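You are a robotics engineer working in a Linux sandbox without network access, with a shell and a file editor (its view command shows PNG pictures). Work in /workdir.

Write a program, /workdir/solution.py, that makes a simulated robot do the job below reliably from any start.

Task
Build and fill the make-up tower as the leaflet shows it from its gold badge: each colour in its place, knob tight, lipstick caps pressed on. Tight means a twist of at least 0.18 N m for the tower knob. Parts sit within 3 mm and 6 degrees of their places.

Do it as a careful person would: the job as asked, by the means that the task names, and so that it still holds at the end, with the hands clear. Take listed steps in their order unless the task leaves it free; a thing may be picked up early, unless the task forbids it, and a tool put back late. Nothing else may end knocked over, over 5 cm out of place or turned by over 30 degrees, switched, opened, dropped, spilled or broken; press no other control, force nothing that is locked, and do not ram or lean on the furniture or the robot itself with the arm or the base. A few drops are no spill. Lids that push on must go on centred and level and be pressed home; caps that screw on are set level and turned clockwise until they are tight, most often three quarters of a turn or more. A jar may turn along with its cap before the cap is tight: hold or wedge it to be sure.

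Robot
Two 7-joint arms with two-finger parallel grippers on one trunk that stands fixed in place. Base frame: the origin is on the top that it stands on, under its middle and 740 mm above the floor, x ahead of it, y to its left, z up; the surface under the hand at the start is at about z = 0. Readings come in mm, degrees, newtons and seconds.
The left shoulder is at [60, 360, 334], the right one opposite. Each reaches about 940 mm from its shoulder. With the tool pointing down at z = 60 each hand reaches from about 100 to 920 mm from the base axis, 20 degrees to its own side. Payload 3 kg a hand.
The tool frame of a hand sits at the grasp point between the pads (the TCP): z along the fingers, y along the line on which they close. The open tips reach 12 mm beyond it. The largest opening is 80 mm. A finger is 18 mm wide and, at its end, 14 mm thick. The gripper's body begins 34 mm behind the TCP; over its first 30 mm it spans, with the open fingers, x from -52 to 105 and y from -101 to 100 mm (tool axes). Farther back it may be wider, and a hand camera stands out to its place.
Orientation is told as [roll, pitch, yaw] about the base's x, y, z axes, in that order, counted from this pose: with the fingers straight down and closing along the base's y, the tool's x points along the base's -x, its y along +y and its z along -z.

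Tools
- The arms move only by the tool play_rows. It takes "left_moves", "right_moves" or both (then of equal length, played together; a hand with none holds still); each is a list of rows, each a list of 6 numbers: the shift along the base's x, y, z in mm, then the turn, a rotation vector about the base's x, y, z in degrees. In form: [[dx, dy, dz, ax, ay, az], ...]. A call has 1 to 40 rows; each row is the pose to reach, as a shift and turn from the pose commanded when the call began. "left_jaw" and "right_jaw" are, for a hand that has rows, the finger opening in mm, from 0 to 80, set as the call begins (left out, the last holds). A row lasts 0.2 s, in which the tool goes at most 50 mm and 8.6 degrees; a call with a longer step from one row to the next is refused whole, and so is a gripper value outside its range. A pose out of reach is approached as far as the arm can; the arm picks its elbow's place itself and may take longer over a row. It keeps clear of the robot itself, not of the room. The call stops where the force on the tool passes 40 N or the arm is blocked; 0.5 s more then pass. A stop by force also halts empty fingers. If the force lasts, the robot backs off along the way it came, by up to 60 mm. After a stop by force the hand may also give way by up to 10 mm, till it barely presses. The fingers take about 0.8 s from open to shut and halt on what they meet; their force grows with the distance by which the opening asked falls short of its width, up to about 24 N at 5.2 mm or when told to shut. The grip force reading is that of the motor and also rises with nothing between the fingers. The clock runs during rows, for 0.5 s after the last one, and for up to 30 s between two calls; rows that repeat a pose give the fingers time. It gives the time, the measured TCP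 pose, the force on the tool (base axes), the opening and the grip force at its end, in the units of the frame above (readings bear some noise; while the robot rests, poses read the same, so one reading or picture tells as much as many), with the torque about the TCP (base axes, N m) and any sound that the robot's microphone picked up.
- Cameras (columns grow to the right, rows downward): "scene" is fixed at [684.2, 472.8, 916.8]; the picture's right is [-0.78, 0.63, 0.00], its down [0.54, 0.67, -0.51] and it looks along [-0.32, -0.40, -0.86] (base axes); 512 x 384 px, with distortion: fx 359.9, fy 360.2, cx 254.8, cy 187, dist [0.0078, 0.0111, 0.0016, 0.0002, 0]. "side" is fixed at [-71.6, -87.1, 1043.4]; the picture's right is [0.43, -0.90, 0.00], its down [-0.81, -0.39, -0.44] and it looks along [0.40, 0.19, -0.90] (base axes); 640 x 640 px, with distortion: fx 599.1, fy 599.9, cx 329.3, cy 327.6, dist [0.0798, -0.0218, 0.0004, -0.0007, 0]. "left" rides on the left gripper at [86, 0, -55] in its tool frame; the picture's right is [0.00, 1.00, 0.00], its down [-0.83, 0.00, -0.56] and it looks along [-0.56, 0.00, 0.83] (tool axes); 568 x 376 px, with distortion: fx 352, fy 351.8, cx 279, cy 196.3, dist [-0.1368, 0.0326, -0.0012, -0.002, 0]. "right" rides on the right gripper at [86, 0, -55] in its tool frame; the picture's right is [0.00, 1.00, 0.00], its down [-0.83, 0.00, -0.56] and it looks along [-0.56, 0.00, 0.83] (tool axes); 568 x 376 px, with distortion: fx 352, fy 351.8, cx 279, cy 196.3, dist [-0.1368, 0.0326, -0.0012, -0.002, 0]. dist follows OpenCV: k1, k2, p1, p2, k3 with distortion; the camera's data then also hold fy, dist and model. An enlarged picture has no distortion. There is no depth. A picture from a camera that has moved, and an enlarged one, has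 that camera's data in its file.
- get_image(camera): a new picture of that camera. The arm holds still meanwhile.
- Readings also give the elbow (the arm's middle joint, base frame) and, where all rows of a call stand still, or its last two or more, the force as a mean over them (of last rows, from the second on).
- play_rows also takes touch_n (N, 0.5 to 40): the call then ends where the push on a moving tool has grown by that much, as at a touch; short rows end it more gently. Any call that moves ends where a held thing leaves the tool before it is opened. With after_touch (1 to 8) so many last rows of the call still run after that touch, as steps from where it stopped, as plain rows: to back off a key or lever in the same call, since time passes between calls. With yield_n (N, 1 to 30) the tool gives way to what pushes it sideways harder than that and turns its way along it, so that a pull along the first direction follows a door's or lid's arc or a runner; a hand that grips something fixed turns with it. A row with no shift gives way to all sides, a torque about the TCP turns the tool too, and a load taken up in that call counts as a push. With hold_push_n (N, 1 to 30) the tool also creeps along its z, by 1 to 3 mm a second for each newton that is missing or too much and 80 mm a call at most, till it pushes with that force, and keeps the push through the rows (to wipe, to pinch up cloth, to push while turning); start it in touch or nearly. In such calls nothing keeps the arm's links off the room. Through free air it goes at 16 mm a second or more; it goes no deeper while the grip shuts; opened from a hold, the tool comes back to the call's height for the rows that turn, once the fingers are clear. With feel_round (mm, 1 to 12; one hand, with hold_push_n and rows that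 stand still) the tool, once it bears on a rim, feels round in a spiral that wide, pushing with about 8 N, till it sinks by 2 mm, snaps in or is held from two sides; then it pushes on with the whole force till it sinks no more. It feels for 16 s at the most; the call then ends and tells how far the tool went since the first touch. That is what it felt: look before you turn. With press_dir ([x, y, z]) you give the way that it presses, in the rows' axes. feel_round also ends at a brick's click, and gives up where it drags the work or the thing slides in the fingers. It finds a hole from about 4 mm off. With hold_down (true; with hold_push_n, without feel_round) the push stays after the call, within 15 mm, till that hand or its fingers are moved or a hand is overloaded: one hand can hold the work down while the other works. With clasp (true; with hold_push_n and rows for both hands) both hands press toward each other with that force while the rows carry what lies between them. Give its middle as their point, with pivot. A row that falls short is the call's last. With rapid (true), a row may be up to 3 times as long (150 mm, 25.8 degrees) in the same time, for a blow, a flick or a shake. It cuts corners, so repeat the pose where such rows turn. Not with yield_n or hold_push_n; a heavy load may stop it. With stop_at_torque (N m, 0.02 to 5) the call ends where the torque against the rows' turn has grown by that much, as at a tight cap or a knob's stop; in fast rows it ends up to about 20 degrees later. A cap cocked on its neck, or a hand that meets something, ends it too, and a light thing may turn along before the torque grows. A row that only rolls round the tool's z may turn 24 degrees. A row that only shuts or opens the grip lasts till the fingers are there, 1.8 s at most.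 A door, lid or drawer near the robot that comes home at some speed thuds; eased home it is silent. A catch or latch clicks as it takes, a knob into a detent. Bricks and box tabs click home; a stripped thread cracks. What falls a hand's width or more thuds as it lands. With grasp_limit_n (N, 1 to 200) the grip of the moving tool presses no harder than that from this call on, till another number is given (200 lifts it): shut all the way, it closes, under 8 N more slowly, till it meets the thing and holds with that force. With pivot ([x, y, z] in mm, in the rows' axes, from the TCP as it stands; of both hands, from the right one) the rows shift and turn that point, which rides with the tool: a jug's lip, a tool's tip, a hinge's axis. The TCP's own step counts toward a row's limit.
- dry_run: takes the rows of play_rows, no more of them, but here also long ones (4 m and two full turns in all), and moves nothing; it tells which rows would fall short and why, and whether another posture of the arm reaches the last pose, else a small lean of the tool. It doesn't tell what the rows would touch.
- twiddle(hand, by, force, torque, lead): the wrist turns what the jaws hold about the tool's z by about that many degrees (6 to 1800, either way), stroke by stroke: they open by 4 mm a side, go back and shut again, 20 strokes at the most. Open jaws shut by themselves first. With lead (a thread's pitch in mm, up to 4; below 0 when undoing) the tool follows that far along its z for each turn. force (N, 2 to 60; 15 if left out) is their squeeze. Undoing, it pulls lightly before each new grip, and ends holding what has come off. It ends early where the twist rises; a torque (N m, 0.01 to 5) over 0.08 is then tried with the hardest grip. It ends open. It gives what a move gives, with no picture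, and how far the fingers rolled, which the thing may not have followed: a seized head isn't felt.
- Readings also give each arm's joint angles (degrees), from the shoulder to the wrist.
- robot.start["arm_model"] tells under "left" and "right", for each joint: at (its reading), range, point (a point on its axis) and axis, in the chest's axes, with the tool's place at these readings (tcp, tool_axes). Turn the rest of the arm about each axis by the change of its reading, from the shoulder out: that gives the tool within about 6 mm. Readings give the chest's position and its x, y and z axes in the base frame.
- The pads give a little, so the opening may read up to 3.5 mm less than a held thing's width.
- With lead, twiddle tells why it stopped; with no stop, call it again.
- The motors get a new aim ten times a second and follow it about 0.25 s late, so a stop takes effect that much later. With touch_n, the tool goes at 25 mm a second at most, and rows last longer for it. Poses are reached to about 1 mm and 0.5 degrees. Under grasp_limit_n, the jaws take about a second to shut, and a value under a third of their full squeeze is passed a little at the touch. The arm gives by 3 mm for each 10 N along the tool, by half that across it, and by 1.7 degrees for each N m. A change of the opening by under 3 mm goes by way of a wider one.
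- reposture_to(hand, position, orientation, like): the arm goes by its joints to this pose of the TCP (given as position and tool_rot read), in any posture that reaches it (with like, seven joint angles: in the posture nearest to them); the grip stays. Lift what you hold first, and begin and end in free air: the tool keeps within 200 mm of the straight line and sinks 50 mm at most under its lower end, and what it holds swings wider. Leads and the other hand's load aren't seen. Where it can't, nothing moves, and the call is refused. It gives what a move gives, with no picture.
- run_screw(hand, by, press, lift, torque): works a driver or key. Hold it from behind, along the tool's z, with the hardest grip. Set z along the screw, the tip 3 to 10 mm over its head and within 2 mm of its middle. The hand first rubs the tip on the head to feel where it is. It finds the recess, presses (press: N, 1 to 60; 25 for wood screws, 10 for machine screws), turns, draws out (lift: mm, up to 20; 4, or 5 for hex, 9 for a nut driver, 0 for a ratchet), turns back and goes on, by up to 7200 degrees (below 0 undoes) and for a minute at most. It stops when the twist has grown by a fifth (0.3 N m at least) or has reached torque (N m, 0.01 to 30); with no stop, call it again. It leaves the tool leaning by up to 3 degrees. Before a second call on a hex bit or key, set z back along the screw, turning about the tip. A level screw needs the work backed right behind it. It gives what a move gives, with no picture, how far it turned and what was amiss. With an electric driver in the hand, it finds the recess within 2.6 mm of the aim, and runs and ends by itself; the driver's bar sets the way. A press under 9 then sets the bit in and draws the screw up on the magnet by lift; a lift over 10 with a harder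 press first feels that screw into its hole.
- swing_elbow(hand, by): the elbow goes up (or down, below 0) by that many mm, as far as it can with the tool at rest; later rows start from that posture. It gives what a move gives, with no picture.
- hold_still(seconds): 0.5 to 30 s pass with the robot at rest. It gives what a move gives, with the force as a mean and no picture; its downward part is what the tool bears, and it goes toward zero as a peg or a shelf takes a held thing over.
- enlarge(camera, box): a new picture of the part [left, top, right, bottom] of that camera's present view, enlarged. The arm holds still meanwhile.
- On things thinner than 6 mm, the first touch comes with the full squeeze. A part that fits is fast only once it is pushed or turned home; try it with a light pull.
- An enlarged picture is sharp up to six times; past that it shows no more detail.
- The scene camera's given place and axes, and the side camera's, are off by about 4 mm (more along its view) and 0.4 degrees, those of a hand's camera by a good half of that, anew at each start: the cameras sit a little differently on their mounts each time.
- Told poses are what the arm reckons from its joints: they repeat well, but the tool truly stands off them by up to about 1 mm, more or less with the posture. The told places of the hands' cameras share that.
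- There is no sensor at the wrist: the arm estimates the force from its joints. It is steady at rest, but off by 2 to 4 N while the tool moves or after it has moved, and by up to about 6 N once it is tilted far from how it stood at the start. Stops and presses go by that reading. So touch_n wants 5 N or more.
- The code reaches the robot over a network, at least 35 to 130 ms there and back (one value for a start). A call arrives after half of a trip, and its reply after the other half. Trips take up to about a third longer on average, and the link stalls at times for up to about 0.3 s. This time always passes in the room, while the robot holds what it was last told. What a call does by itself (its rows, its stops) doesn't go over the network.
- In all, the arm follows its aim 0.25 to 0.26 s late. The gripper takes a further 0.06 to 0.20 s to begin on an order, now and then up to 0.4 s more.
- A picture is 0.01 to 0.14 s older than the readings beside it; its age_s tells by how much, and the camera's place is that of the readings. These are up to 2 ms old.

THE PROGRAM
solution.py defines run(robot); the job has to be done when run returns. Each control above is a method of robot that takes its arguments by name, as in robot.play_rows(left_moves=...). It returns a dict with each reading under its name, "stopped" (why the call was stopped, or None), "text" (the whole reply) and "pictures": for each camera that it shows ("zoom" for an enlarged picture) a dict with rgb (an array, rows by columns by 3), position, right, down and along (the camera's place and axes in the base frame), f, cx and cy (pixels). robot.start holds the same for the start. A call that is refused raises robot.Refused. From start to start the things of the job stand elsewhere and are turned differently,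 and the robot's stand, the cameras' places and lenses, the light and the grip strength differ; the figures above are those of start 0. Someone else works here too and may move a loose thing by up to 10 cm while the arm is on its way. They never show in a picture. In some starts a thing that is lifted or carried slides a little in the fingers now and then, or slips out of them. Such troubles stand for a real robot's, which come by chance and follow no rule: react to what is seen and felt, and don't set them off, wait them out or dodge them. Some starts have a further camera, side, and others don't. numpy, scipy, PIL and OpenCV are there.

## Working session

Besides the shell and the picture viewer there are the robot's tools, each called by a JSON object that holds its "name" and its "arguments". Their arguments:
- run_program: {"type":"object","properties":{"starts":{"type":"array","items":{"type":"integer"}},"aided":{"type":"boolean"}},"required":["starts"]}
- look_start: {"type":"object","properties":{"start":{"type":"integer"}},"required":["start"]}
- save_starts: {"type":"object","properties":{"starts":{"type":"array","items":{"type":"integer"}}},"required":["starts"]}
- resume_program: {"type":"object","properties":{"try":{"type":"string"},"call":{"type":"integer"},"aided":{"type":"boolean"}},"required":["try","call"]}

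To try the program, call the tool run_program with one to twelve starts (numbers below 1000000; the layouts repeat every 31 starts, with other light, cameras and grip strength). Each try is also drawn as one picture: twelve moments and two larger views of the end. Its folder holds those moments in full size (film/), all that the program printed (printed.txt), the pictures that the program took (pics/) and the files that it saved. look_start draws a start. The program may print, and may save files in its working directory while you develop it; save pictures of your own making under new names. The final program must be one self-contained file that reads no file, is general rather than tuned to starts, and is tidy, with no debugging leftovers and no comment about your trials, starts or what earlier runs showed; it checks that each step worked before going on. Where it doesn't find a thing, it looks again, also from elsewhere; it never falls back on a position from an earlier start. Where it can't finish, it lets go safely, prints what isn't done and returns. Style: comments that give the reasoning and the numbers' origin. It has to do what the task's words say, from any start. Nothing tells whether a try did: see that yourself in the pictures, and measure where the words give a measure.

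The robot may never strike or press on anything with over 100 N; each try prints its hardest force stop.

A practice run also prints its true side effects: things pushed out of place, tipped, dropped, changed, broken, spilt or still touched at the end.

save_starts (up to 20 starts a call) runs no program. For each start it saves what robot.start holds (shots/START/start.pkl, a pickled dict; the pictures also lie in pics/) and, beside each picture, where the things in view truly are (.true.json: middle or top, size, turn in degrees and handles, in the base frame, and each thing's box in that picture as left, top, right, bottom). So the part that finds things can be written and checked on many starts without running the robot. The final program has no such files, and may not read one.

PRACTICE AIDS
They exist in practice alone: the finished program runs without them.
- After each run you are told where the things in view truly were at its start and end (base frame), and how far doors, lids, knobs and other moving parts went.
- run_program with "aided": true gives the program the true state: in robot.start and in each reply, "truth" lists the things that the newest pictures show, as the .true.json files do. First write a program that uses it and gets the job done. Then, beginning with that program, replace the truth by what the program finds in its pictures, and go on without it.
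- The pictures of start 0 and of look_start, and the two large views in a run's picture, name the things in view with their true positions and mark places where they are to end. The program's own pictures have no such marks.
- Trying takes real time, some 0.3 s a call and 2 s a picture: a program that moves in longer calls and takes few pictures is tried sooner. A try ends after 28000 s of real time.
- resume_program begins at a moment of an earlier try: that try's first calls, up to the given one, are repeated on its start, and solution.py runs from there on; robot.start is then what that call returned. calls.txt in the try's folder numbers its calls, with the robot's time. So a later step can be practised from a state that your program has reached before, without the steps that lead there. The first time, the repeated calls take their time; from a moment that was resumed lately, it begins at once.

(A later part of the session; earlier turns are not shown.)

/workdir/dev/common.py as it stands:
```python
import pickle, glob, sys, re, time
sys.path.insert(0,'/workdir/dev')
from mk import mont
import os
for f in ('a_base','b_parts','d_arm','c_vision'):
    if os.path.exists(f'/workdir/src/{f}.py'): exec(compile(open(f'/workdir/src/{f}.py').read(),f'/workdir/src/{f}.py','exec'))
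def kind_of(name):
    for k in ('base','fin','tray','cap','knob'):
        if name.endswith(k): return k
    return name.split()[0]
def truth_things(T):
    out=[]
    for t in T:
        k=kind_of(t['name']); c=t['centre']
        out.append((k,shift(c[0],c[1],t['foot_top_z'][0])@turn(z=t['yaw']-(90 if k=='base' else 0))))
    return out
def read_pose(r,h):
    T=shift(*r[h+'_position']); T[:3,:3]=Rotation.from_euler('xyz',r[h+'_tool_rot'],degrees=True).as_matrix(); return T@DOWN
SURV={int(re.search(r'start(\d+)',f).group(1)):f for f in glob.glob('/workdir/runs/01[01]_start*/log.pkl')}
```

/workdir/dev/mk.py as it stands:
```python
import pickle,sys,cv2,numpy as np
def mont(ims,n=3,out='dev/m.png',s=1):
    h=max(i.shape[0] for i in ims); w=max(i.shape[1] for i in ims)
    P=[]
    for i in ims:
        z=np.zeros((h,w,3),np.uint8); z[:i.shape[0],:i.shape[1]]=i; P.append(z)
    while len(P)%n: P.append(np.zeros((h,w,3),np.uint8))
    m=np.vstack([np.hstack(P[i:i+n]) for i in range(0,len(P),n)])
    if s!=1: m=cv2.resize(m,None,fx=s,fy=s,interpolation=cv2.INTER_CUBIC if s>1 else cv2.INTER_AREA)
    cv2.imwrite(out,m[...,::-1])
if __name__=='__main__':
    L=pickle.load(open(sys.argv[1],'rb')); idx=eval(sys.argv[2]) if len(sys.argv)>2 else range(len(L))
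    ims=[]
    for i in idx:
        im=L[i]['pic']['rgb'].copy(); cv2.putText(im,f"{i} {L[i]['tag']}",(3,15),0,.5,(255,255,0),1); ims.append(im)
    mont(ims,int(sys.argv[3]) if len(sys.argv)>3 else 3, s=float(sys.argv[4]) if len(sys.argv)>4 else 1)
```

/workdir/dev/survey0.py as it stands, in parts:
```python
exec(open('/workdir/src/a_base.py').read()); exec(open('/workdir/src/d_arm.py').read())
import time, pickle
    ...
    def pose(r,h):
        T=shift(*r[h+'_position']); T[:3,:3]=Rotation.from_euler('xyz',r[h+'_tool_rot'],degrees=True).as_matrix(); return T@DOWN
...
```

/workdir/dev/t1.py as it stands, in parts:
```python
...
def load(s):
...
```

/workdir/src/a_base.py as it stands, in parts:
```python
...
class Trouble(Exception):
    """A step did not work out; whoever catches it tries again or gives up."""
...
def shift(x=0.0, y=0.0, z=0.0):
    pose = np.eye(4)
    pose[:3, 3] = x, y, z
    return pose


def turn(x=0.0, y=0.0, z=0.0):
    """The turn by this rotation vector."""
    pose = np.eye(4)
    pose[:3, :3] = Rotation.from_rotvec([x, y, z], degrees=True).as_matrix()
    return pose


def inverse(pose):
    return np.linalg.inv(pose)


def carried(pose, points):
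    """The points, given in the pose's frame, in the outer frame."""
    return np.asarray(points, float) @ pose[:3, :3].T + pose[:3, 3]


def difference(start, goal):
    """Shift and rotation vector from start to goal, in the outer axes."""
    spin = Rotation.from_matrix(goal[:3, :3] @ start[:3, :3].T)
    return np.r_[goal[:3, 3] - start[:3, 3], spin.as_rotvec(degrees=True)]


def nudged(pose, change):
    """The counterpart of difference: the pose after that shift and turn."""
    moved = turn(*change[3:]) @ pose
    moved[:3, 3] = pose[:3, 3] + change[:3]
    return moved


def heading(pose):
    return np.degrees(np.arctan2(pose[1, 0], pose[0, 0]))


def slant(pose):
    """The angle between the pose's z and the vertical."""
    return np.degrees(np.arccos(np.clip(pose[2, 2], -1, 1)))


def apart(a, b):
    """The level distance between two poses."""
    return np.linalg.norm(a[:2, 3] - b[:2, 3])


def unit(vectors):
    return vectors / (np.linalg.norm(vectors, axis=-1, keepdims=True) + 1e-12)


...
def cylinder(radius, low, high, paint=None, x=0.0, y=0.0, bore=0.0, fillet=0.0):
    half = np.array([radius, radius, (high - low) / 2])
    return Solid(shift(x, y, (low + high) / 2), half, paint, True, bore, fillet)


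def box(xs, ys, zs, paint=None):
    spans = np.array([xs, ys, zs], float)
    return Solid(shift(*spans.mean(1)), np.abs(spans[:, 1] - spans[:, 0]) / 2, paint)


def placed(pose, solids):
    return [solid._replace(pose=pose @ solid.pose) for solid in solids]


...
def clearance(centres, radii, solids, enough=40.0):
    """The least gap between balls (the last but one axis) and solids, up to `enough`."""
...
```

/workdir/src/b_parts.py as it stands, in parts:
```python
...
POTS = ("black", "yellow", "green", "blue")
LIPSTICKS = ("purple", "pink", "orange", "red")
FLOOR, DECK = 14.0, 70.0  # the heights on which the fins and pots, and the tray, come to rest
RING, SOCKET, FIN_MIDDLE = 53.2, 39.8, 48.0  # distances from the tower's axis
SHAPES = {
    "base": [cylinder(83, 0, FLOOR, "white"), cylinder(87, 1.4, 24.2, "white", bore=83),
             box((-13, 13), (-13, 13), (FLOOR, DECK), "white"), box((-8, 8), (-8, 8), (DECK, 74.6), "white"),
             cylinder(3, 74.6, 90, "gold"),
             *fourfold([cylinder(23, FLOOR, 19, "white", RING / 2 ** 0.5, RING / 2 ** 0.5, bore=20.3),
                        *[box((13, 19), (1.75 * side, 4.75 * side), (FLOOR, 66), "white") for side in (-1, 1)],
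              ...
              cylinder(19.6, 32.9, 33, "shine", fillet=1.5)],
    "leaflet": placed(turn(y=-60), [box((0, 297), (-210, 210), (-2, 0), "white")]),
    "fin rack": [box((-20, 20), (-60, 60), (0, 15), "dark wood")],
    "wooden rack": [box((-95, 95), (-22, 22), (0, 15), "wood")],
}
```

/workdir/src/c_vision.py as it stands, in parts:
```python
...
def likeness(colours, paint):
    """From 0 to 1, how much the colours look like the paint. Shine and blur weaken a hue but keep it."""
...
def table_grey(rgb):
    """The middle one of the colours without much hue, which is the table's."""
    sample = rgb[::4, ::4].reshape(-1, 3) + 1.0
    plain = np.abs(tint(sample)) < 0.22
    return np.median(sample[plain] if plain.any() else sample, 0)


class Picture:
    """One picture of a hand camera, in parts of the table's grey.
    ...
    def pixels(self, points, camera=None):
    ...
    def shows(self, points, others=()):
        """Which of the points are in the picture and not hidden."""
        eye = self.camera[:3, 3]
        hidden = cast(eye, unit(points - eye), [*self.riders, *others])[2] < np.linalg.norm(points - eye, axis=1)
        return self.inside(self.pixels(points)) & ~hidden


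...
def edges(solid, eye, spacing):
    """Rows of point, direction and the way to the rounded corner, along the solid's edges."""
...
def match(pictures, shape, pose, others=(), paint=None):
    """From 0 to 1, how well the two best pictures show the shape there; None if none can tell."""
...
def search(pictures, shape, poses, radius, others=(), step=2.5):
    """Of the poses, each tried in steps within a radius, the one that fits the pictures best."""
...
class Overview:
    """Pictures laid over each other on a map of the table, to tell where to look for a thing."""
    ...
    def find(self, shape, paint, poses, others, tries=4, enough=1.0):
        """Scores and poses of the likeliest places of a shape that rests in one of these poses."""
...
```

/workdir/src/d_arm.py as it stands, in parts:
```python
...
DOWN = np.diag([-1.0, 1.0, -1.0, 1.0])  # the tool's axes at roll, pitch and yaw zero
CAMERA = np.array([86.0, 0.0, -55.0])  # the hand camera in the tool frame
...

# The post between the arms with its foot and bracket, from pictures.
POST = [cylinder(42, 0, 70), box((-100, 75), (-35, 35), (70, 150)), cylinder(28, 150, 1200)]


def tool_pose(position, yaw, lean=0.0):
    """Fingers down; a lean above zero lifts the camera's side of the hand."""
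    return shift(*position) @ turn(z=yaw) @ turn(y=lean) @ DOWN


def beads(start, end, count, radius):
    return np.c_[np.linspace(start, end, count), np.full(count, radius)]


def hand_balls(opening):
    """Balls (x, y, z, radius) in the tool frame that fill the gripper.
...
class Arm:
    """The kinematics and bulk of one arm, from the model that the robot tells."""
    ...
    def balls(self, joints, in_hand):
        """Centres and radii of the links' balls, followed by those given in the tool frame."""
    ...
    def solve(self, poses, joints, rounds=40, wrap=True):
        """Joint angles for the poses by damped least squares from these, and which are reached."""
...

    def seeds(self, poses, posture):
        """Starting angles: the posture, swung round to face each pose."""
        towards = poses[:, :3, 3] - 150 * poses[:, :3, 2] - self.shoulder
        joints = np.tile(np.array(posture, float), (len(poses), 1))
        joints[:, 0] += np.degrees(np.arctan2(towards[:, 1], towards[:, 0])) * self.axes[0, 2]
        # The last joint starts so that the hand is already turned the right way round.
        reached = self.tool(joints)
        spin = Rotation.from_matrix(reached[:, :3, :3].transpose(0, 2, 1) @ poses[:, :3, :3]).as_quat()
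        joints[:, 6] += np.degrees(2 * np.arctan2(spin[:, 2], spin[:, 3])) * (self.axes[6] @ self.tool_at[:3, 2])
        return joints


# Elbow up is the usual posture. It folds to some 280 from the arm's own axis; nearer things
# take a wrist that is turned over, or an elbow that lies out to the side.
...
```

View /workdir/dev/m.png

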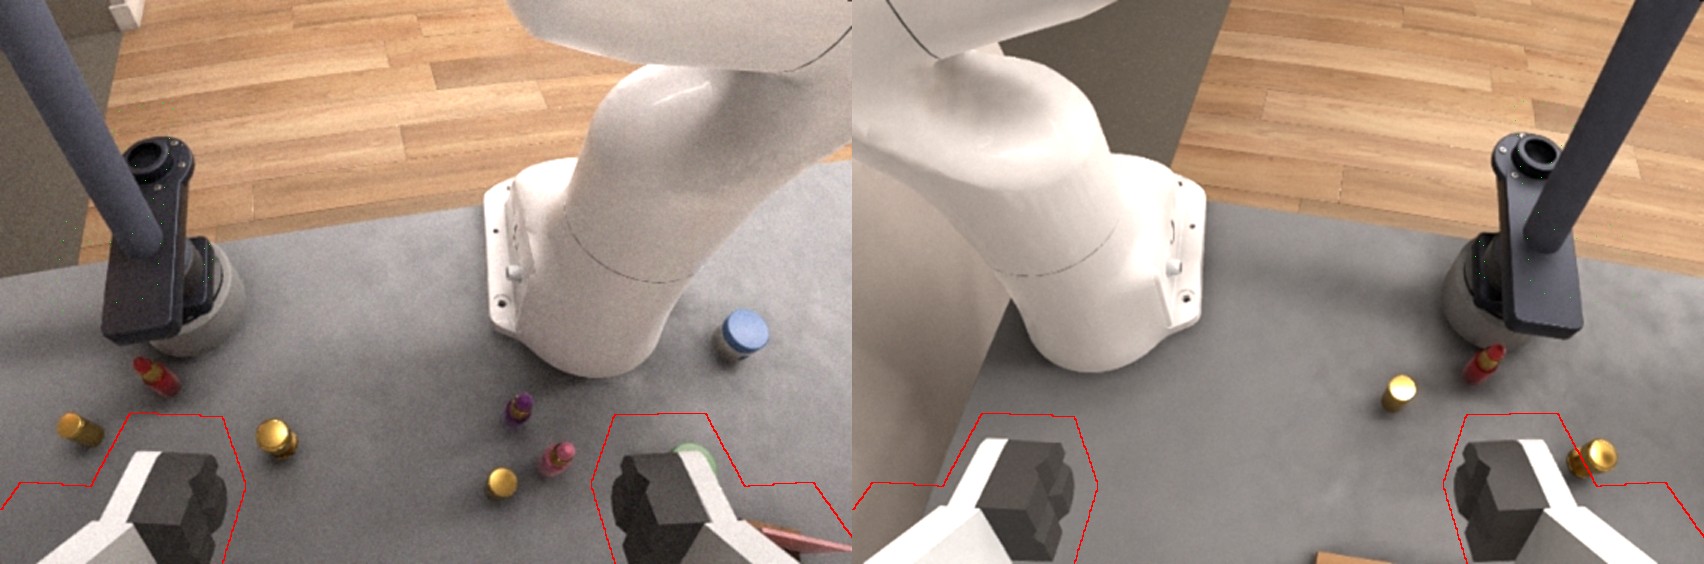

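```bash
cd /workdir; export OMP_NUM_THREADS=1; python3 - <<'E'
import re
s=open('src/d_arm.py').read()
s=s.replace('''# The post between the arms with its foot and bracket, from pictures.
POST = [cylinder(42, 0, 70), box((-100, 75), (-35, 35), (70, 150)), cylinder(28, 150, 1200)]
''','''# The post between the arms with its foot and bracket, measured in pictures.
POST = [cylinder(50, 0, 45), cylinder(38, 45, 88), box((-125, 72), (-26, 26), (88, 104)),
        cylinder(27, 104, 118, None, -98), cylinder(16, 104, 1200)]
''')
s=s[:s.index('# Elbow up is the usual')]
s=s.replace('''    def seeds(self, poses, posture):
        """Starting angles: the posture, swung round to face each pose."""''','''    def seeds(self, poses):
        """Starting angles: elbow up, and swung round to face each pose."""''').replace('np.tile(np.array(posture, float), (len(poses), 1))','np.tile([0.0, 10, 0, 130, 0, 50, 0], (len(poses), 1))')
open('src/d_arm.py','w').write(s.rstrip()+'\n')
E
cat > dev/t4.py <<'E'
from t1 import *
P,T=load(23)
ims=[]
for i in (3,8,2,7):
    p=P[i]; c=p.pixels(np.array([0,0,90.]))*3; x0=int(np.clip(c[0]-250,0,1200)); y0=int(np.clip(c[1]-250,0,600))
    im=cv2.resize((255*(p.rgb/255.)**.6).astype(np.uint8),None,fx=3,fy=3,interpolation=cv2.INTER_CUBIC)
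    for s in POST:
        for u,v in (p.pixels(edges(s,p.camera[:3,3],2)[:,0])+.5)*3-.5: cv2.circle(im,(int(u),int(v)),1,(0,255,0),-1)
    ims.append(im[y0:y0+500,x0:x0+400])
mont(ims,4)
E
python3 dev/t4.py; head -20 runs/004_start1/calls.txt | cut -c1-200; python3 - <<'E'
import pickle
for s in (0,5,9,20):
    st=pickle.load(open(f'/workdir/shots/{s}/start.pkl','rb')); print(st['left_position'],st['right_position'],st['chest position'],st['chest axes'],st['arm_model']['left']['point'][0])
E
```

```text
1 1.6 s play_rows
2 4.3 s play_rows
3 4.4 s enlarge
4 5.9 s hold_still
5 7.7 s play_rows
6 7.7 s enlarge
7 9.3 s hold_still
8 11.1 s play_rows
9 11.1 s enlarge
10 12.7 s hold_still
11 14.4 s play_rows
12 14.4 s enlarge
13 16.0 s hold_still
14 17.9 s play_rows
15 18.0 s enlarge
16 18.1 s enlarge
17 21.4 s play_rows
18 21.5 s enlarge
19 21.5 s enlarge
20 21.6 s enlarge
[472.3, 472.8, 353.3] [554.6, -102.5, 264.2] [0.0, -0.2, 334.0] [[1.0, 0.0, 0.0], [0.0, 1.0, 0.0], [0.0, 0.0, 1.0]] [60.0, 360.0, 0.0]
[544.8, 167.7, 273.5] [482.1, -255.5, 328.9] [0.0, -0.0, 334.1] [[1.0, 0.0, 0.0], [0.0, 1.0, 0.0], [0.0, 0.0, 1.0]] [60.0, 360.0, 0.0]
[596.1, -30.4, 346.1] [503.6, -485.1, 319.1] [0.0, -0.0, 334.0] [[1.0, 0.0, 0.0], [0.0, 1.0, 0.0], [0.0, 0.0, 1.0]] [60.0, 360.0, 0.0]
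[469.5, 304.6, 304.0] [669.6, -132.5, 308.5] [0.0, -0.0, 334.0] [[1.0, 0.0, 0.0], [0.0, 1.0, 0.0], [0.0, 0.0, 1.0]] [60.0, 360.0, 0.0]
```

View /workdir/dev/m.png

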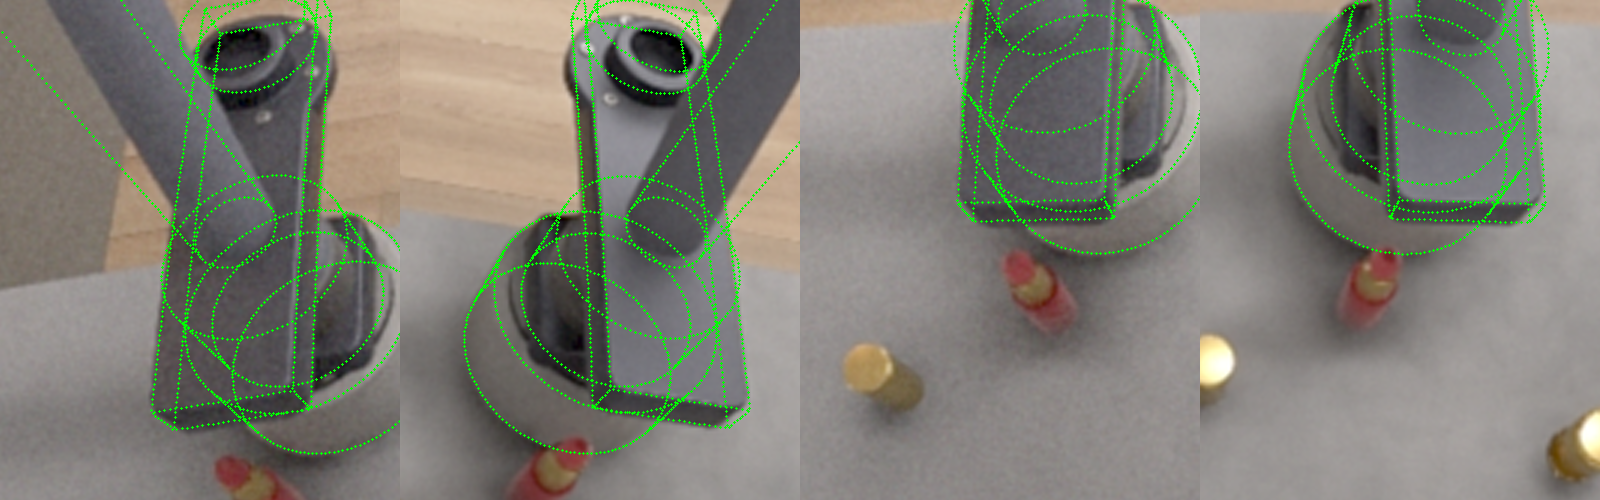

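```bash
cd /workdir; sed -i 's/cylinder(50, 0, 45), cylinder(38, 45, 88)/cylinder(50, 0, 50), cylinder(44, 50, 88)/' src/d_arm.py
cat > src/e_rig.py <<'E'


# ---------------------------------------------------------------- driving a hand

TRAVEL = 210.0  # the TCP's height on the way: a fin hangs 43 below it, and the full tower is 147 high
HOVER = 80.0  # this far over a thing the hand camera has it in the middle of its picture
TABLE = box((-2000, 2000), (-2000, 2000), (-50, 0))


def raised(pose, height=TRAVEL):
    return shift(z=max(0, height - pose[2, 3])) @ pose


def paced(poses, step=45.0):
    """Rows at an even pace along a string of poses. A row may go 50 mm and turn 8.6 degrees."""
    changes = np.array([difference(a, b) for a, b in zip(poses, poses[1:])])
    lengths = np.maximum(np.linalg.norm(changes[:, :3], axis=1) / step, np.linalg.norm(changes[:, 3:], axis=1) / 7.5)
    ends = np.cumsum(lengths + 1e-9)
    marks = np.linspace(0, ends[-1], int(ends[-1]) + 2)[1:]
    legs = np.minimum(np.searchsorted(ends, marks), len(ends) - 1)
    return [nudged(poses[k + 1], changes[k] * (mark - ends[k]) / (lengths[k] + 1e-9)) for k, mark in zip(legs, marks)]


class Hand:
    """One arm with its gripper, its camera and what it holds."""

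    def __init__(self, robot, name):
        chest = shift(*robot.start["chest position"])
        chest[:3, :3] = np.array(robot.start["chest axes"]).T
        self.robot, self.name, self.arm = robot, name, Arm(robot.start["arm_model"][name], chest)
        self.side = 1 if name == "left" else -1
        self.mount, self.greys = np.eye(4), []
        self.load = self.held = None  # the thing in the fingers, and its pose in the tool frame
        self.read(robot.start)

    def read(self, reply):
        self.pose = shift(*reply[self.name + "_position"])
        self.pose[:3, :3] = Rotation.from_euler("xyz", reply[self.name + "_tool_rot"], degrees=True).as_matrix()
        self.pose = self.pose @ DOWN
        self.joints = np.array(reply[self.name + "_joint angles"], float)
        self.width = reply[self.name + "_width"]
        self.force, self.torque = (np.array(reply[self.name + key]) for key in ("_force", "_ft_torque"))
        if self.load:
            self.load.pose = self.pose @ self.held

    def rows(self, poses):
        return {self.name + "_moves": [difference(self.pose, pose).tolist() for pose in poses]}

    def play(self, poses, jaw=None, **options):
        """Goes through the poses and tells why it stopped, if it did."""
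        if jaw is not None:
            options[self.name + "_jaw"] = float(jaw)
        while poses:
            # A call has 40 rows at most, and its rotation vectors have to stay under half a turn.
            turns = np.array([np.linalg.norm(difference(self.pose, pose)[3:]) for pose in poses[:40]])
            count = max(1, np.argmax(np.r_[turns, 180] > 160))
            reply = self.robot.play_rows(**self.rows(poses[:count]), **options)
            self.read(reply)
            if reply["stopped"]:
                return reply["stopped"]
            missed = difference(self.pose, poses[count - 1])
            poses = poses[count:]
            if poses and (np.linalg.norm(missed[:3]) > 4 or np.linalg.norm(missed[3:]) > 1):
                poses = paced([self.pose, poses[0]]) + poses[1:]
            options.pop(self.name + "_jaw", None)
        return None

    def line(self, *goals, step=45.0, **options):
        """Straight from goal to goal."""
        legs = zip([self.pose, *goals], goals)
        return self.play([pose for leg in legs for pose in paced(leg, step)], **options)

    def jaws(self, opening, **options):
        self.play([self.pose], opening, **options)

    def can_follow(self, poses):
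        """Whether the robot itself finds all of these poses in reach."""
        poses = poses[::-max(3, len(poses) // 39 + 1)][::-1]
        return "fall short" not in self.robot.dry_run(**self.rows(poses))["text"]

    def bulk(self):
        """The arm as it stands, as solids for the other one to keep off."""
        centres, radii = self.arm.balls(self.joints[None], beads((0, 0, -30), (0, 0, -200), 3, 105))
        return [cylinder(r, z - r, z + r, None, x, y) for (x, y, z), r in zip(centres[0], radii)] + self.arm.foot

    def look(self):
        """A new picture. The colour cast belongs to the camera, the brightness to each picture."""
        data = self.robot.get_image(camera=self.name)["pictures"][self.name]
        grey = table_grey(data["rgb"])
        self.greys.append(grey / grey.mean())
        # The cast is taken from the first pictures, which show mostly table.
        grey = np.median(self.greys[:5], 0) * grey.mean()
        half = self.width / 2
        fingers = [solid for side in (-1, 1)
                   for solid in (box((-10.5, 10.5), (side * (half - 1.5), side * (half + 16)), (-7, 13.5)),
                                 box((-12, 12), (side * (half + 2), side * (half + 28)), (-40, -5)))]
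        return Picture(data, grey, self.mount, placed(self.pose, fingers))


def camera_at(position, yaw, lean):
    """The tool pose that has the hand camera at this position."""
    return tool_pose(position, yaw, lean) @ shift(*-CAMERA)
E
cat > dev/build.py <<'E'
import sys
names=['a_base','b_parts','d_arm','c_vision','e_rig','f_job']
if len(sys.argv)>1 and sys.argv[1]=='final':
    open('/workdir/solution.py','w').write(''.join(open(f'/workdir/src/{n}.py').read() for n in names))
else:
    extra=sys.argv[1] if len(sys.argv)>1 else ''
    s=''.join(open(f'/workdir/src/{n}.py').read() for n in names)+'\n'+open('/workdir/dev/harness.py').read()+'\n'+(open(extra).read() if extra else '')
    open('/workdir/solution.py','w').write(s)
E
grep -h -A3 "fall short" runs/00[789]*/printed.txt | head -8 | cut -c1-400; ls runs
```

```text
{'stopped': None, 'text': "right hand would fall short: row 1, 2, 3 (row 1: the arm would meet the robot's body; short by 19.0 mm and 0.0 degrees; no clear posture reaches the last pose from here; it does with the tool turned by [-5.0, 30.0, 0.0] degrees about the base axes)", 'right hand would fall short': "row 1, 2, 3 (row 1: the arm would meet the robot's body; short by 19.0 mm and 0.0 degrees;
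{'stopped': None, 'text': "right hand would fall short: row 1, 2, 3 (row 1: the arm would meet the robot's body; short by 19.0 mm and 0.0 degrees; no clear posture reaches the last pose from here; it does with the tool turned by [-5.0, 30.0, 0.0] degrees about the base axes)", 'right hand would fall short': "row 1, 2, 3 (row 1: the arm would meet the robot's body; short by 19.0 mm and 0.0 degrees;
{'stopped': None, 'text': "right hand would fall short: row 1, 2, 3 (row 1: the arm would meet the robot's body; short by 19.0 mm and 0.0 degrees; no clear posture reaches the last pose from here)", 'right hand would fall short': "row 1, 2, 3 (row 1: the arm would meet the robot's body; short by 19.0 mm and 0.0 degrees; no clear posture reaches the last pose from here)", 'pictures': {}}
[253.3, -379.9, 118.3] [72.5, -12.1, -67.4, 164.2, 150.6, -23.2, 23.0]
[313.4, -380.3, 163.5] [72.7, -9.2, -71.4, 151.2, 163.6, -32.9, 5.4]
ik [ True]
--
(0, 25, 0, 0) 1.0 right hand would fall short: row 22, 23, 24, 25, 26, 27, 28, 29, 30, 31, 32, 33 (row 22: joint 4, 6 at its end (1 is at the shoulder); short by 12.0 mm and 0.0 degrees; no clear posture reaches the last pose from here)
003_start0
004_start1
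005_start1
006_start32
007_start1
008_start1
009_start1
010_start3
010_start7
011_start12
011_start14
011_start15
011_start17
011_start19
011_start2
011_start22
011_start23
011_start25
011_start9
```

```bash
cd /workdir; cat > src/f_job.py <<'E'


# ---------------------------------------------------------------- finding the things

class Thing:
    """Something on the table, in a hand or in the tower."""

    def __init__(self, kind, pose):
        self.kind, self.pose, self.shape = kind, pose, SHAPES[kind]
        self.seated = False

    def solids(self):
        return placed(self.pose, self.shape)


# What to look for, plain things first: each hides its part of the pictures from the later ones.
# The columns are the count, the paint, the turn after which it looks the same, and the least match.
SOUGHT = {"tray": (1, "white", 90, 0.3), "fin rack": (1, "fin", 180, 0.25), "wooden rack": (1, "wood", 180, 0.2),
          **{colour: (1, colour, 0, 0.4) for colour in POTS[1:]},
          **{colour: (1, colour, 0, 0.12) for colour in LIPSTICKS[::-1]},
          "knob": (1, "gold", 0, 0.3), "cap": (4, "gold", 0, 0.35), "black": (1, "black", 0, 0.55),
          "fin": (4, "fin", 180, 0.25), "base": (1, "white", 90, 0.22)}
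IN_RACK = [shift(0, 34 * k, 4) for k in (-1.5, -0.5, 0.5, 1.5)]
FULL_RACK = SHAPES["fin rack"] + [solid for slot in IN_RACK for solid in placed(slot, SHAPES["fin"])]
# Camera position, yaw and lean for the left hand; with their mirror images they cover the table.
VIEWS = [((440, 350, 480), 0, 34), ((400, 30, 480), 0, 24), ((230, 110, 450), 0, 38),
         ((250, 170, 430), -10, 62), ((240, 420, 450), 0, 40)]


class Scene:
    """The two hands and all that is known to be round them."""

    def __init__(self, robot):
        self.hands = [Hand(robot, name) for name in HANDS]
        self.things, self.base = [], None

    def all(self, kind):
        return [thing for thing in self.things if thing.kind == kind]

    def others(self, *skipped):
        """The solids that stand on the table."""
        skipped = [*skipped, *[hand.load for hand in self.hands]]
        return [*POST, *[solid for hand in self.hands for solid in hand.arm.foot],
                *[solid for thing in self.things if thing not in skipped for solid in thing.solids()]]

    def other(self, hand):
        return self.hands[hand is self.hands[0]]

    # ------------------------------------------------------------ moving through free air

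    def route(self, hand, goal):
        """Rows up, across and down to the goal. Across, the joints turn evenly, which keeps them in range."""
        arm, ends = hand.arm, np.array([raised(hand.pose), raised(goal)])
        home = tool_pose((380, 280 * hand.side, 380), 0)[None]
        (start, end, home), reached = arm.solve(np.r_[ends, home], np.r_[[hand.joints], arm.seeds(np.r_[ends[1:], home])])
        if not reached[1]:
            raise Trouble("out of reach")
        solids, balls = self.others() + self.other(hand).bulk(), hand_balls(80)
        best = None
        vias = [[]] + [[np.r_[q, (start[6] + end[6]) * share / 2 + home[6] * (1 - share)]]
                       for q in (home[:6], (start + end + home)[:6] / 3) for share in (1, 0.5)]
        for via in vias + [[np.r_[home[:6], start[6]], np.r_[home[:6], end[6]]]]:
            knots = [start, *via, end]
            joints = np.vstack([np.linspace(a, b, 40) for a, b in zip(knots, knots[1:])])
            poses = np.array([raised(pose) for pose in arm.tool(joints)])
            centres, radii = arm.balls(arm.solve(poses[::2], joints[::2], 6, False)[0], balls)
            links = len(arm.link_balls)
            gaps = np.minimum(clearance(centres[:, links:], radii[links:], solids),
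                              clearance(centres[:, 12:links], radii[12:links], POST + self.other(hand).bulk()))
            # The ends may be close to something; the way between them should be no closer.
            short = min(25, gaps[0] - 2, gaps[-1] - 2) - gaps.min()
            if best is None or short < best[0]:
                best = short, gaps.min(), poses
            if short <= 0:
                break
        if best[1] < 3:
            raise Trouble("no free way")
        return [*paced([hand.pose, ends[0]]), *paced([ends[0], *best[2][1:-1], ends[1]]), *paced([ends[1], goal])]

    def go(self, hand, goal, then=()):
        """Takes the hand to the goal, if the robot can go on from there through the further poses."""
        self.park(self.other(hand))
        rows = self.route(hand, goal)
        if len(then) and not hand.can_follow(rows + list(then)):
            raise OutOfReach("out of reach")
        stopped = hand.play(rows, None if hand.load else 80)
        if stopped or np.abs(difference(hand.pose, goal)).max() > 6:
            raise Trouble(f"the {hand.name} hand didn't arrive: {stopped}")

    def park(self, hand):
        """High up before its own shoulder, a hand is out of the other one's way."""
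        rest = tool_pose((330, 420 * hand.side, 560), 0)
        if np.abs(difference(hand.pose, rest)).max() > 10:
            hand.play(self.route(hand, rest))

    # ------------------------------------------------------------ looking

    def overview(self):
        pictures = {}
        for hand in self.hands:
            pictures[hand] = []
            for (x, y, z), yaw, lean in VIEWS:
                self.go(hand, camera_at((x, y * hand.side, z), yaw * hand.side, lean))
                pictures[hand].append(hand.look())
        return pictures

    def survey(self):
        pictures = self.overview()
        overview = Overview(sum(pictures.values(), []))
        leaflet = overview.leaflet()
        if leaflet is None:
            raise Trouble("the leaflet wasn't found")
        self.things.append(Thing("leaflet", leaflet))
        found = overview.find(SHAPES["base"][:2], "white", [np.eye(4)], self.others(), 3)
        if not found or found[0][0] < SOUGHT["base"][3]:
            raise Trouble("the base wasn't found")
        self.base = Thing("base", found[0][1])
        self.things.append(self.base)
        stale = self.base.solids()
        close = [picture for hand in self.hands[::-1] for picture in self.calibrate(hand)]
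        for hand in self.hands:
            for picture in pictures[hand]:
                picture.camera = picture.told @ hand.mount
        self.find_badge(close)
        self.find_missing(sum(pictures.values(), []), stale)

    def calibrate(self, hand):
        """Pictures of the base from all round tell where it is, and how the camera sits on its mount."""
        base, pictures = self.base, []
        for k, yaw in enumerate((-90, -30, 30, 90, 150, 210)):
            for _ in range(1):
                view = shift(*base.pose[:2, 3]) @ turn(z=yaw) @ camera_at(*(((-190, 0, 215), 0, 0), ((-150, 0, 250), 0, 0))[k % 2])
                if not np.isfinite(self.costs(hand, view[None], np.zeros((1, 3)), 80)[0]):
                    continue
                self.go(hand, view)
                pictures.append(hand.look())
        others = self.others(base)
        pose = fit(pictures, base.shape[:2], base.pose, others, reaches=(8, 4, 2))[0]
        if not any(h.mount[0, 3] for h in self.hands):
            pose = search(pictures[:3], base.shape, [pose @ turn(z=yaw) for yaw in range(0, 90, 3)], 2, others, 2)
        base.pose, hand.mount = fit(pictures, base.shape, pose, others, reaches=(5, 3, 1.5, 0.7, 0.7),
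                                    camera_spread=(2, 2, 2, 0.22, 0.22, 0.22))
        for picture in pictures:
            picture.camera = picture.told @ hand.mount
        note("calibrated", hand.name, len(pictures), base.pose, difference(np.eye(4), hand.mount), [match([p], base.shape, base.pose, others) for p in pictures])
        return pictures

    def find_badge(self, pictures):
        """Turns the base's frame to the badge, which is outside the rim in line with one of the fins."""
        patch = np.array([turn(z=angle)[:3, 0] * 88 + [0, 0, z] for angle in range(-7, 8, 2) for z in (8, 12, 16)])
        scores = []
        for k in range(4):
            pose, seen = self.base.pose @ turn(z=90 * k), [0]
            points = carried(pose, patch)
            for picture in pictures:
                shown = picture.shows(points, self.others())
                if unit(picture.camera[:3, 3] - points[0]) @ pose[:3, 0] > 0.2 and shown.mean() > 0.4:
                    seen.append(likeness(picture.at(picture.pixels(points[shown])[None]), "gold").mean())
            scores.append(max(seen))
            note("badge", k, seen)
        if max(scores) < 0.2 + sorted(scores)[-2]:
            raise Trouble("the badge wasn't found")
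        self.base.pose = self.base.pose @ turn(z=90 * np.argmax(scores))

    def find_missing(self, pictures, stale=()):
        overview = Overview(pictures)
        for kind, (count, paint, period, least) in SOUGHT.items():
            missing = count - len(self.all(kind))
            if not missing:
                continue
            shape = FULL_RACK if kind == "fin rack" else SHAPES[kind]
            poses = [turn(z=yaw) for yaw in range(0, period or 1, 4)]
            found = overview.find(shape, paint, poses, [*self.others(), *stale], 8 if paint in ("gold", "black") else 3)
            note(kind, [(score, pose) for score, pose in found[:missing + 1]])
            for score, pose in found:
                if score > least and len(self.all(kind)) < count and all(apart(pose, t.pose) > 15 for t in self.all(kind)):
                    self.things.append(Thing(kind, pose))
                    if kind == "fin rack":
                        self.things += [Thing("fin", pose @ slot) for slot in IN_RACK]

    def confirm(self, thing, pictures, radius=12):
        """Brings a thing's pose up to date, and tells whether the newest picture shows it there."""
        others, (_, paint, _, least) = self.others(thing), SOUGHT[thing.kind]
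        spread = (10, 10, len(pictures) > 1, 0, 0, 5)
        pose = search(pictures, thing.shape, [thing.pose], radius, others, 1.5) if radius else thing.pose
        pose = fit(pictures, thing.shape, pose, others, spread, reaches=(2.5, 1.2, 0.7))[0]
        score = match(pictures[-1:], thing.shape, pose, others, paint) or 0
        note("confirm", thing.kind, difference(thing.pose, pose), score)
        if score > least:
            self.move(thing, pose)
        return score > least

    def move(self, thing, pose):
        """The tower moves as one."""
        change = pose @ inverse(thing.pose)
        for part in [t for t in self.things if t.seated] + [self.base] if thing is self.base else [thing]:
            part.pose = change @ part.pose

    # ------------------------------------------------------------ weighing ways to reach a thing

    def costs(self, hand, tools, ways, opening, skipped=None):
        """For each tool pose, how awkward it is to come down to it along its way; inf if it can't be done."""
        costs = np.full(len(tools), np.inf)
        if not len(tools):
            return costs
        stations = np.repeat(tools[:, None], 7, 1)
        stations[..., :3, 3] += np.array([0, 10, 22, 36, 55, HOVER, HOVER])[:, None] * ways[:, None]
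        stations[:, -1, 2, 3] = np.maximum(stations[:, -1, 2, 3], TRAVEL)
        balls, solids = hand_balls(opening), [TABLE, *self.others(skipped)]
        centres = balls[:, :3] @ stations[..., :3, :3].swapaxes(-1, -2) + stations[..., None, :3, 3]
        gaps = clearance(centres, balls[:, 3], solids, 12).min(1)
        free = np.flatnonzero((gaps > 0.5) & (np.linalg.norm(tools[:, :2, 3] - hand.arm.shoulder[:2], axis=1) < 900))
        if len(free):
            poses = stations[free][:, [0, -2, -1]].reshape(-1, 4, 4)
            joints, reached = hand.arm.solve(poses, hand.arm.seeds(poses), 25)
            centres, radii = hand.arm.balls(joints, balls[:0])
            tall = POST + self.other(hand).arm.foot + [s for t in self.all("leaflet") for s in t.solids()]
            room = clearance(centres[:, 12:], radii[12:], tall)
            slack = np.where(reached & (room > 10), hand.arm.slack(joints), -np.inf).reshape(-1, 3).min(1)
            rolled = np.ptp(joints[:, 6].reshape(-1, 3), axis=1) > 90
            costs[free] = (10 / gaps[free] + np.maximum(20 - slack, 0) / 8 + np.where(rolled, np.inf, 0)
                           + np.maximum(40 - room.reshape(-1, 3).min(1), 0) / 15)
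        return costs


class OutOfReach(Trouble):
    """The robot can't take a pose that was planned."""


# ---------------------------------------------------------------- building the tower

def grip(height, lean, x=0.0, yaw=0.0):
    """The tool pose that has the middle of the pads at this height of a thing."""
    return tool_pose((x, 0, height), yaw, lean) @ shift(z=-PAD)


LEANS = (0, 15, -15, 30, -30, 45, -45, 60)
# The grips on a thing, its width between the pads, the turns that leave it the same, and how far
# over its seat it first meets the tower.
Handling = namedtuple("Handling", "grips width turns entry")
HANDLING = {
    "fin": Handling([grip(40, lean) for lean in LEANS], 3, 2, 54),
    "tray": Handling([grip(16 + 0.1 * abs(lean), lean, SOCKET, yaw) for lean in LEANS for yaw in (90, 270, 0, 180)], 27.8, 4, 20),
    "knob": Handling([grip(27, lean) for lean in LEANS], 26, 24, 14),
    "cap": Handling([grip(23, lean) for lean in LEANS], 20.6, 24, 30),
    **{colour: Handling([grip(29, lean) for lean in (*LEANS, 22, -22)], 39.2, 24, 5) for colour in POTS},
    **{colour: Handling([grip(29, lean) for lean in LEANS], 20, 24, 16) for colour in LIPSTICKS},
}
Visit = namedtuple("Visit", "cost hand grip way opening place")
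UP = np.array([0.0, 0.0, 1.0])


class Job(Scene):

    def __init__(self, robot):
        super().__init__(robot)
        self.refused = []

    def visits(self, hand, thing, pose, grips, picking):
        """For each grip, the best way to be at the thing, which has this pose, or None."""
        handling = HANDLING[thing.kind]
        places = np.array([turn(z=360 * k / handling.turns) for k in range(handling.turns)])
        tools = (pose @ places)[None] @ np.array(grips)[:, None]
        best = [None] * len(grips)
        for margin, slanted in ((14, False), (14, True), (7, False), (7, True)) if picking else ((4, False),):
            wanted = [k for k, visit in enumerate(best) if visit is None or visit.cost > 3]
            flat = tools[wanted].reshape(-1, 4, 4)
            ways = -flat[:, :3, 2] if slanted else np.tile(UP, (len(flat), 1))
            # From straight above, a steeply leaning hand would have the thing behind its own fingers.
            sensible = (ways[:, 2] > 0.45) & (ways[:, 2] < 0.99 if slanted else flat[:, 2, 0] < 0.6 + (not picking))
            for other, tool in self.refused:
                sensible &= (other is not hand) | (np.abs(flat - tool)[:, :3].max(1) / [0.1, 0.1, 0.1, 8] > 1).any(1)
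            costs = np.full(len(flat), np.inf)
            costs[sensible] = self.costs(hand, flat[sensible], ways[sensible], handling.width + margin, thing)
            costs += 0.3 * slanted + picking * (14 - margin) / 7 + 0.002 * np.degrees(
                Rotation.from_matrix(flat[:, :3, :3] @ (turn(z=0) @ DOWN)[:3, :3].T).magnitude()) if len(flat) else 0
            for row, k in enumerate(wanted):
                n = row * len(places) + costs.reshape(-1, len(places))[row].argmin()
                if costs[n] < (best[k].cost if best[k] else np.inf):
                    best[k] = Visit(costs[n], hand, grips[k], ways[n], handling.width + margin, places[n % len(places)])
        return best

    def plan(self, things, seat):
        """The thing and the visit to it, with a grip that also serves at the seat."""
        options = []
        for thing, hand in itertools.product(things, self.hands):
            grips = HANDLING[thing.kind].grips
            ends = self.visits(hand, thing, seat, grips[:1] if thing.kind == "knob" else grips, False)
            ends = [end for end in ends if end]
            for start, end in zip(self.visits(hand, thing, thing.pose, [end.grip for end in ends], True) if ends else [], ends):
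                if start:
                    options.append((start.cost + end.cost + slant(start.grip @ DOWN) / 15, thing, start, end))
        return min(options, key=lambda option: option[0], default=None)

    def pick(self, thing, visit):
        hand, handling = visit.hand, HANDLING[thing.kind]
        tool = lambda height=0: shift(*height * visit.way) @ thing.pose @ visit.place @ visit.grip
        self.go(hand, tool(HOVER) @ shift(y=35) if thing.kind == "fin" else tool(HOVER), [tool(HOVER / 2), tool()])
        pictures = [hand.look()]
        if not self.confirm(thing, pictures):
            raise Trouble("moved")
        hand.line(tool(52))
        pictures.append(hand.look())
        if not self.confirm(thing, pictures, 0):
            raise Trouble("moved")
        hand.jaws(visit.opening)
        if hand.line(tool(), step=5, touch_n=8):
            raise Trouble("touched")
        note("at grasp", difference(tool(), hand.pose))
        hand.jaws(0)
        note("width", hand.width, difference(tool(), hand.pose), hand.force)
        # The pads have put it in their middle.
        held = inverse(hand.pose) @ thing.pose @ visit.place
        held[1, 3] -= (held @ visit.grip)[1, 3]
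        hand.load, hand.held = thing, held
        hand.line(shift(*HOVER * visit.way) @ hand.pose, step=20)

    def see_load(self, hand):
        picture, load = hand.look(), hand.load
        pose = fit([picture], load.shape, load.pose, self.others(), (1, 0.5, 0.5, 0.5, 1.5, 0.5), hand.pose)[0]
        note("in hand", difference(hand.held, inverse(hand.pose) @ pose), match([picture], load.shape, pose, self.others(), SOUGHT[load.kind][1]))
        picture.riders += load.solids()
        return picture

    def insert(self, hand, anchor, offset, visit):
        thing, handling = hand.load, HANDLING[hand.load.kind]
        tool = lambda height, x=0: anchor.pose @ offset @ shift(x, 0, height) @ visit.place @ inverse(hand.held)
        out = 2.5 * (thing.kind == "fin")
        self.go(hand, tool(handling.entry + 50), [tool(0)])
        pictures = [self.see_load(hand)]
        if not self.confirm(anchor, pictures):
            raise Trouble("moved")
        hand.line(tool(handling.entry + 12, out))
        pictures.append(self.see_load(hand))
        self.confirm(anchor, pictures, 0)
        stages = [(handling.entry + 2, out), (18, out), (16, -0.5), (-2, 0)] if out else [(handling.entry + 2, 0), (-2, 0)]
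        for height, x in stages:
            stopped = hand.line(tool(height, x), step=2, touch_n=7)
            note("stage", height, stopped, difference(tool(0), hand.pose), hand.force, hand.width)
            if stopped:
                break
        return tool

    def release(self, hand, opening):
        thing, hand.load = hand.load, None
        hand.jaws(opening)
        hand.line(shift(z=HOVER) @ hand.pose, step=15)
        hand.jaws(80)
        return thing

    def install(self, kind, anchor, offset):
        _, thing, start, end = self.plan([t for t in self.all(kind) if not t.seated], anchor.pose @ offset)
        hand = start.hand
        note("plan", kind, hand.name, thing.pose, slant(start.grip @ DOWN), start.cost, end.cost, start.opening, start.way)
        self.pick(thing, start)
        self.insert(hand, anchor, offset, end)
        self.release(hand, end.opening)
        thing.pose, thing.seated = anchor.pose @ offset, True
        self.confirm(thing, [hand.look()], 0)
        return thing

    def build(self):
        self.survey()
        for k in range(4):
            self.install("fin", self.base, turn(z=90 * k) @ shift(FIN_MIDDLE, 0, FLOOR))


def note(*_):
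    pass


def run(robot):
    Job(robot).build()
E
cat > dev/harness.py <<'E'
# ======== development harness
import pickle as _pk, time as _tm, sys as _sys, os as _os
def _fmt(v):
    if isinstance(v,np.ndarray) and v.shape==(4,4): return '<%.1f %.1f %.1f|%.1f%s>'%(*v[:3,3],heading(v),' s%.1f'%slant(v) if slant(v)>.05 else '')
    if isinstance(v,(np.ndarray,list,tuple)): return '['+' '.join(_fmt(x) for x in v)+']'
    if isinstance(v,(float,np.floating)): return ('%.2f' if abs(v)<3 else '%.1f')%v
    return str(v)
class Proxy:
    def __init__(s,robot,n=0): s.r=robot; s.start=robot.start; s.Refused=robot.Refused; s.n=n; s.last=None; s.npic=0; s.spent=0; s.t0=_tm.time(); s.simt=0
    def __getattr__(s,name):
        def f(**k):
            t=_tm.time(); r=getattr(s.r,name)(**k); s.spent+=_tm.time()-t; s.n+=1; s.last=r; s.simt=r.get('time',s.simt)
            with open('calls.pkl','ab') as o: _pk.dump((s.n,name,k,r),o)
            return r
        return f
_P=None
def note(*a):
    with open('notes.txt','a') as o: o.write('%d '%_P.n+' '.join(_fmt(x) for x in a)+'\n')
def snapshot(job,tag):
    for h in job.hands: h.robot=None
    _pk.dump((_P.n,job),open(f'state_{_P.n:04d}_{tag}.pkl','wb')) if 0 else None
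    idx={id(t):i for i,t in enumerate(job.things)}
    d=dict(n=_P.n,start=_P.start if _P.n0==0 else _P.start0,things=[dict(vars(t)) for t in job.things],
           hands=[{k:(idx.get(id(v)) if k=='load' else v) for k,v in vars(h).items() if k not in('robot','arm')} for h in job.hands])
    for t in d['things']: t.pop('shape')
    d['start']={k:v for k,v in d['start'].items() if k!='pictures'}
    _pk.dump(d,open(f'state_{_P.n:04d}_{tag}.pkl','wb'))
    for h in job.hands: h.robot=_P
def restore(path):
    d=_pk.load(open(path,'rb')); _P.start0=d['start']; now=_P.start; _P.start=d['start']; _P.n=_P.n0=d['n']
    job=Job(_P)
    for t in d['things']:
        x=Thing(t['kind'],t['pose']); vars(x).update(t); job.things.append(x)
    job.base=job.all('base')[0]
    for h,v in zip(job.hands,d['hands']):
        vars(h).update(v); h.load=job.things[h.load] if h.load is not None else None
    return job
RESUME=None
def main(job): job.build()
_inst=Job.install; _surv=Scene.survey
def _install(self,kind,*a,**k):
    r=_inst(self,kind,*a,**k); snapshot(self,kind); return r
def _survey(self):
    _surv(self); snapshot(self,'survey')
Job.install=_install; Scene.survey=_survey
def run(robot):
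    global _P
    _P=Proxy(robot); _P.n0=0
    job=restore(RESUME) if RESUME else Job(_P)
    try: main(job)
    except Exception:
        import traceback; note(traceback.format_exc()); print(traceback.format_exc()[-400:])
    note('END real',round(_tm.time()-_P.t0),'in calls',round(_P.spent),'sim',_P.simt,'cpu',round(_tm.process_time()))
E
python3 - <<'E'
s=open('/workdir/src/b_parts.py').read()
s=s.replace('''[box((0, 297), (-210, 210), (-2, 0), "white")]),''','''[box((0, 300), (-215, 215), (-6, 6))]),''')
open('/workdir/src/b_parts.py','w').write(s)
s=open('/workdir/dev/common.py').read()
s=s.replace("'c_vision'):","'c_vision','e_rig','f_job'):")
open('/workdir/dev/common.py','w').write(s)
E
python3 dev/build.py; python3 -c "import solution"; env | grep -i thread
```

```text
(no output)
```

{"name": "run_program", "arguments": {"starts": [1], "aided": true}}

```text
start 1: the program ran to its end; ended at 128 s after 69 calls; force stops 0; side effects: none; picture: runs/012_start1/film.png
truly, at the start (base frame, mm): make-up tower base middle [350.0, 0.0, 45.0], turned -90.0 degrees; divider fin middle [158.0, 170.0, 32.0], turned -100.0 degrees; blue night cream pot middle [224.0, -56.0, 17.0], turned -101.0 degrees; red lipstick middle [453.0, -189.0, 32.0], turned -50.0 degrees; divider fin middle [191.0, 164.0, 32.0], turned -100.0 degrees; green clay mask pot middle [374.0, 445.0, 17.0], turned 105.0 degrees; pink lipstick middle [404.0, -330.0, 32.0], turned -176.0 degrees; divider fin middle [225.0, 158.0, 32.0], turned -100.0 degrees; yellow lip butter pot middle [308.0, 312.0, 17.0], turned -83.0 degrees; purple lipstick middle [215.0, -130.0, 32.0], turned 76.0 degrees; divider fin middle [258.0, 152.0, 32.0], turned -100.0 degrees;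 black eye gel pot middle [477.0, 349.0, 17.0], turned -138.0 degrees; orange lipstick middle [475.0, -279.0, 32.0], turned -17.0 degrees; lipstick tray middle [478.0, 206.0, 11.0], turned -91.0 degrees; gold lipstick cap middle [534.0, 40.0, 19.0], turned -117.0 degrees; gold lipstick cap middle [198.0, -360.0, 19.0], turned 40.0 degrees
truly, at the end (base frame, mm): make-up tower base middle [353.0, 0.0, 45.0], turned -90.0 degrees; divider fin middle [158.0, 170.0, 32.0], turned -100.0 degrees; blue night cream pot middle [224.0, -56.0, 17.0], turned -101.0 degrees; red lipstick middle [453.0, -189.0, 32.0], turned -50.0 degrees; divider fin middle [191.0, 164.0, 32.0], turned -100.0 degrees; green clay mask pot middle [374.0, 445.0, 17.0], turned 105.0 degrees; pink lipstick middle [404.0, -330.0, 32.0], turned -176.0 degrees; divider fin middle [225.0, 158.0, 32.0], turned -100.0 degrees; yellow lip butter pot middle [308.0, 312.0, 17.0], turned -83.0 degrees; purple lipstick middle [215.0, -130.0, 32.0], turned 76.0 degrees; divider fin middle [306.0, 1.0, 42.0], turned 180.0 degrees; black eye gel pot middle [477.0, 349.0, 17.0], turned -138.0 degrees; orange lipstick middle [475.0, -279.0, 32.0], turned -17.0 degrees; lipstick tray middle [478.0, 206.0, 11.0], turned -91.0 degrees; gold lipstick cap middle [534.0, 40.0, 19.0], turned -117.0 degrees; gold lipstick cap middle [198.0, -360.0, 19.0], turned 40.0 degrees
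~~~~~~~~~^^^^^^^^^^^^^^
  File "solution.py", line 1101, in pick
    self.go(hand, tool(HOVER) @ shift(y=35) if thing.kind == "fin" else tool(HOVER), [tool(HOVER / 2), tool()])
    ~~~~~~~^^^^^^^^^^^^^^^^^^^^^^^^^^^^^^^^^^^^^^^^^^^^^^^^^^^^^^^^^^^^^^^^^^^^^^^^^^^^^^^^^^^^^^^^^^^^^^^^^^^^
  File "solution.py", line 888, in go
    raise OutOfReach("out of reach")
<run_path>.OutOfReach: out of reach
```

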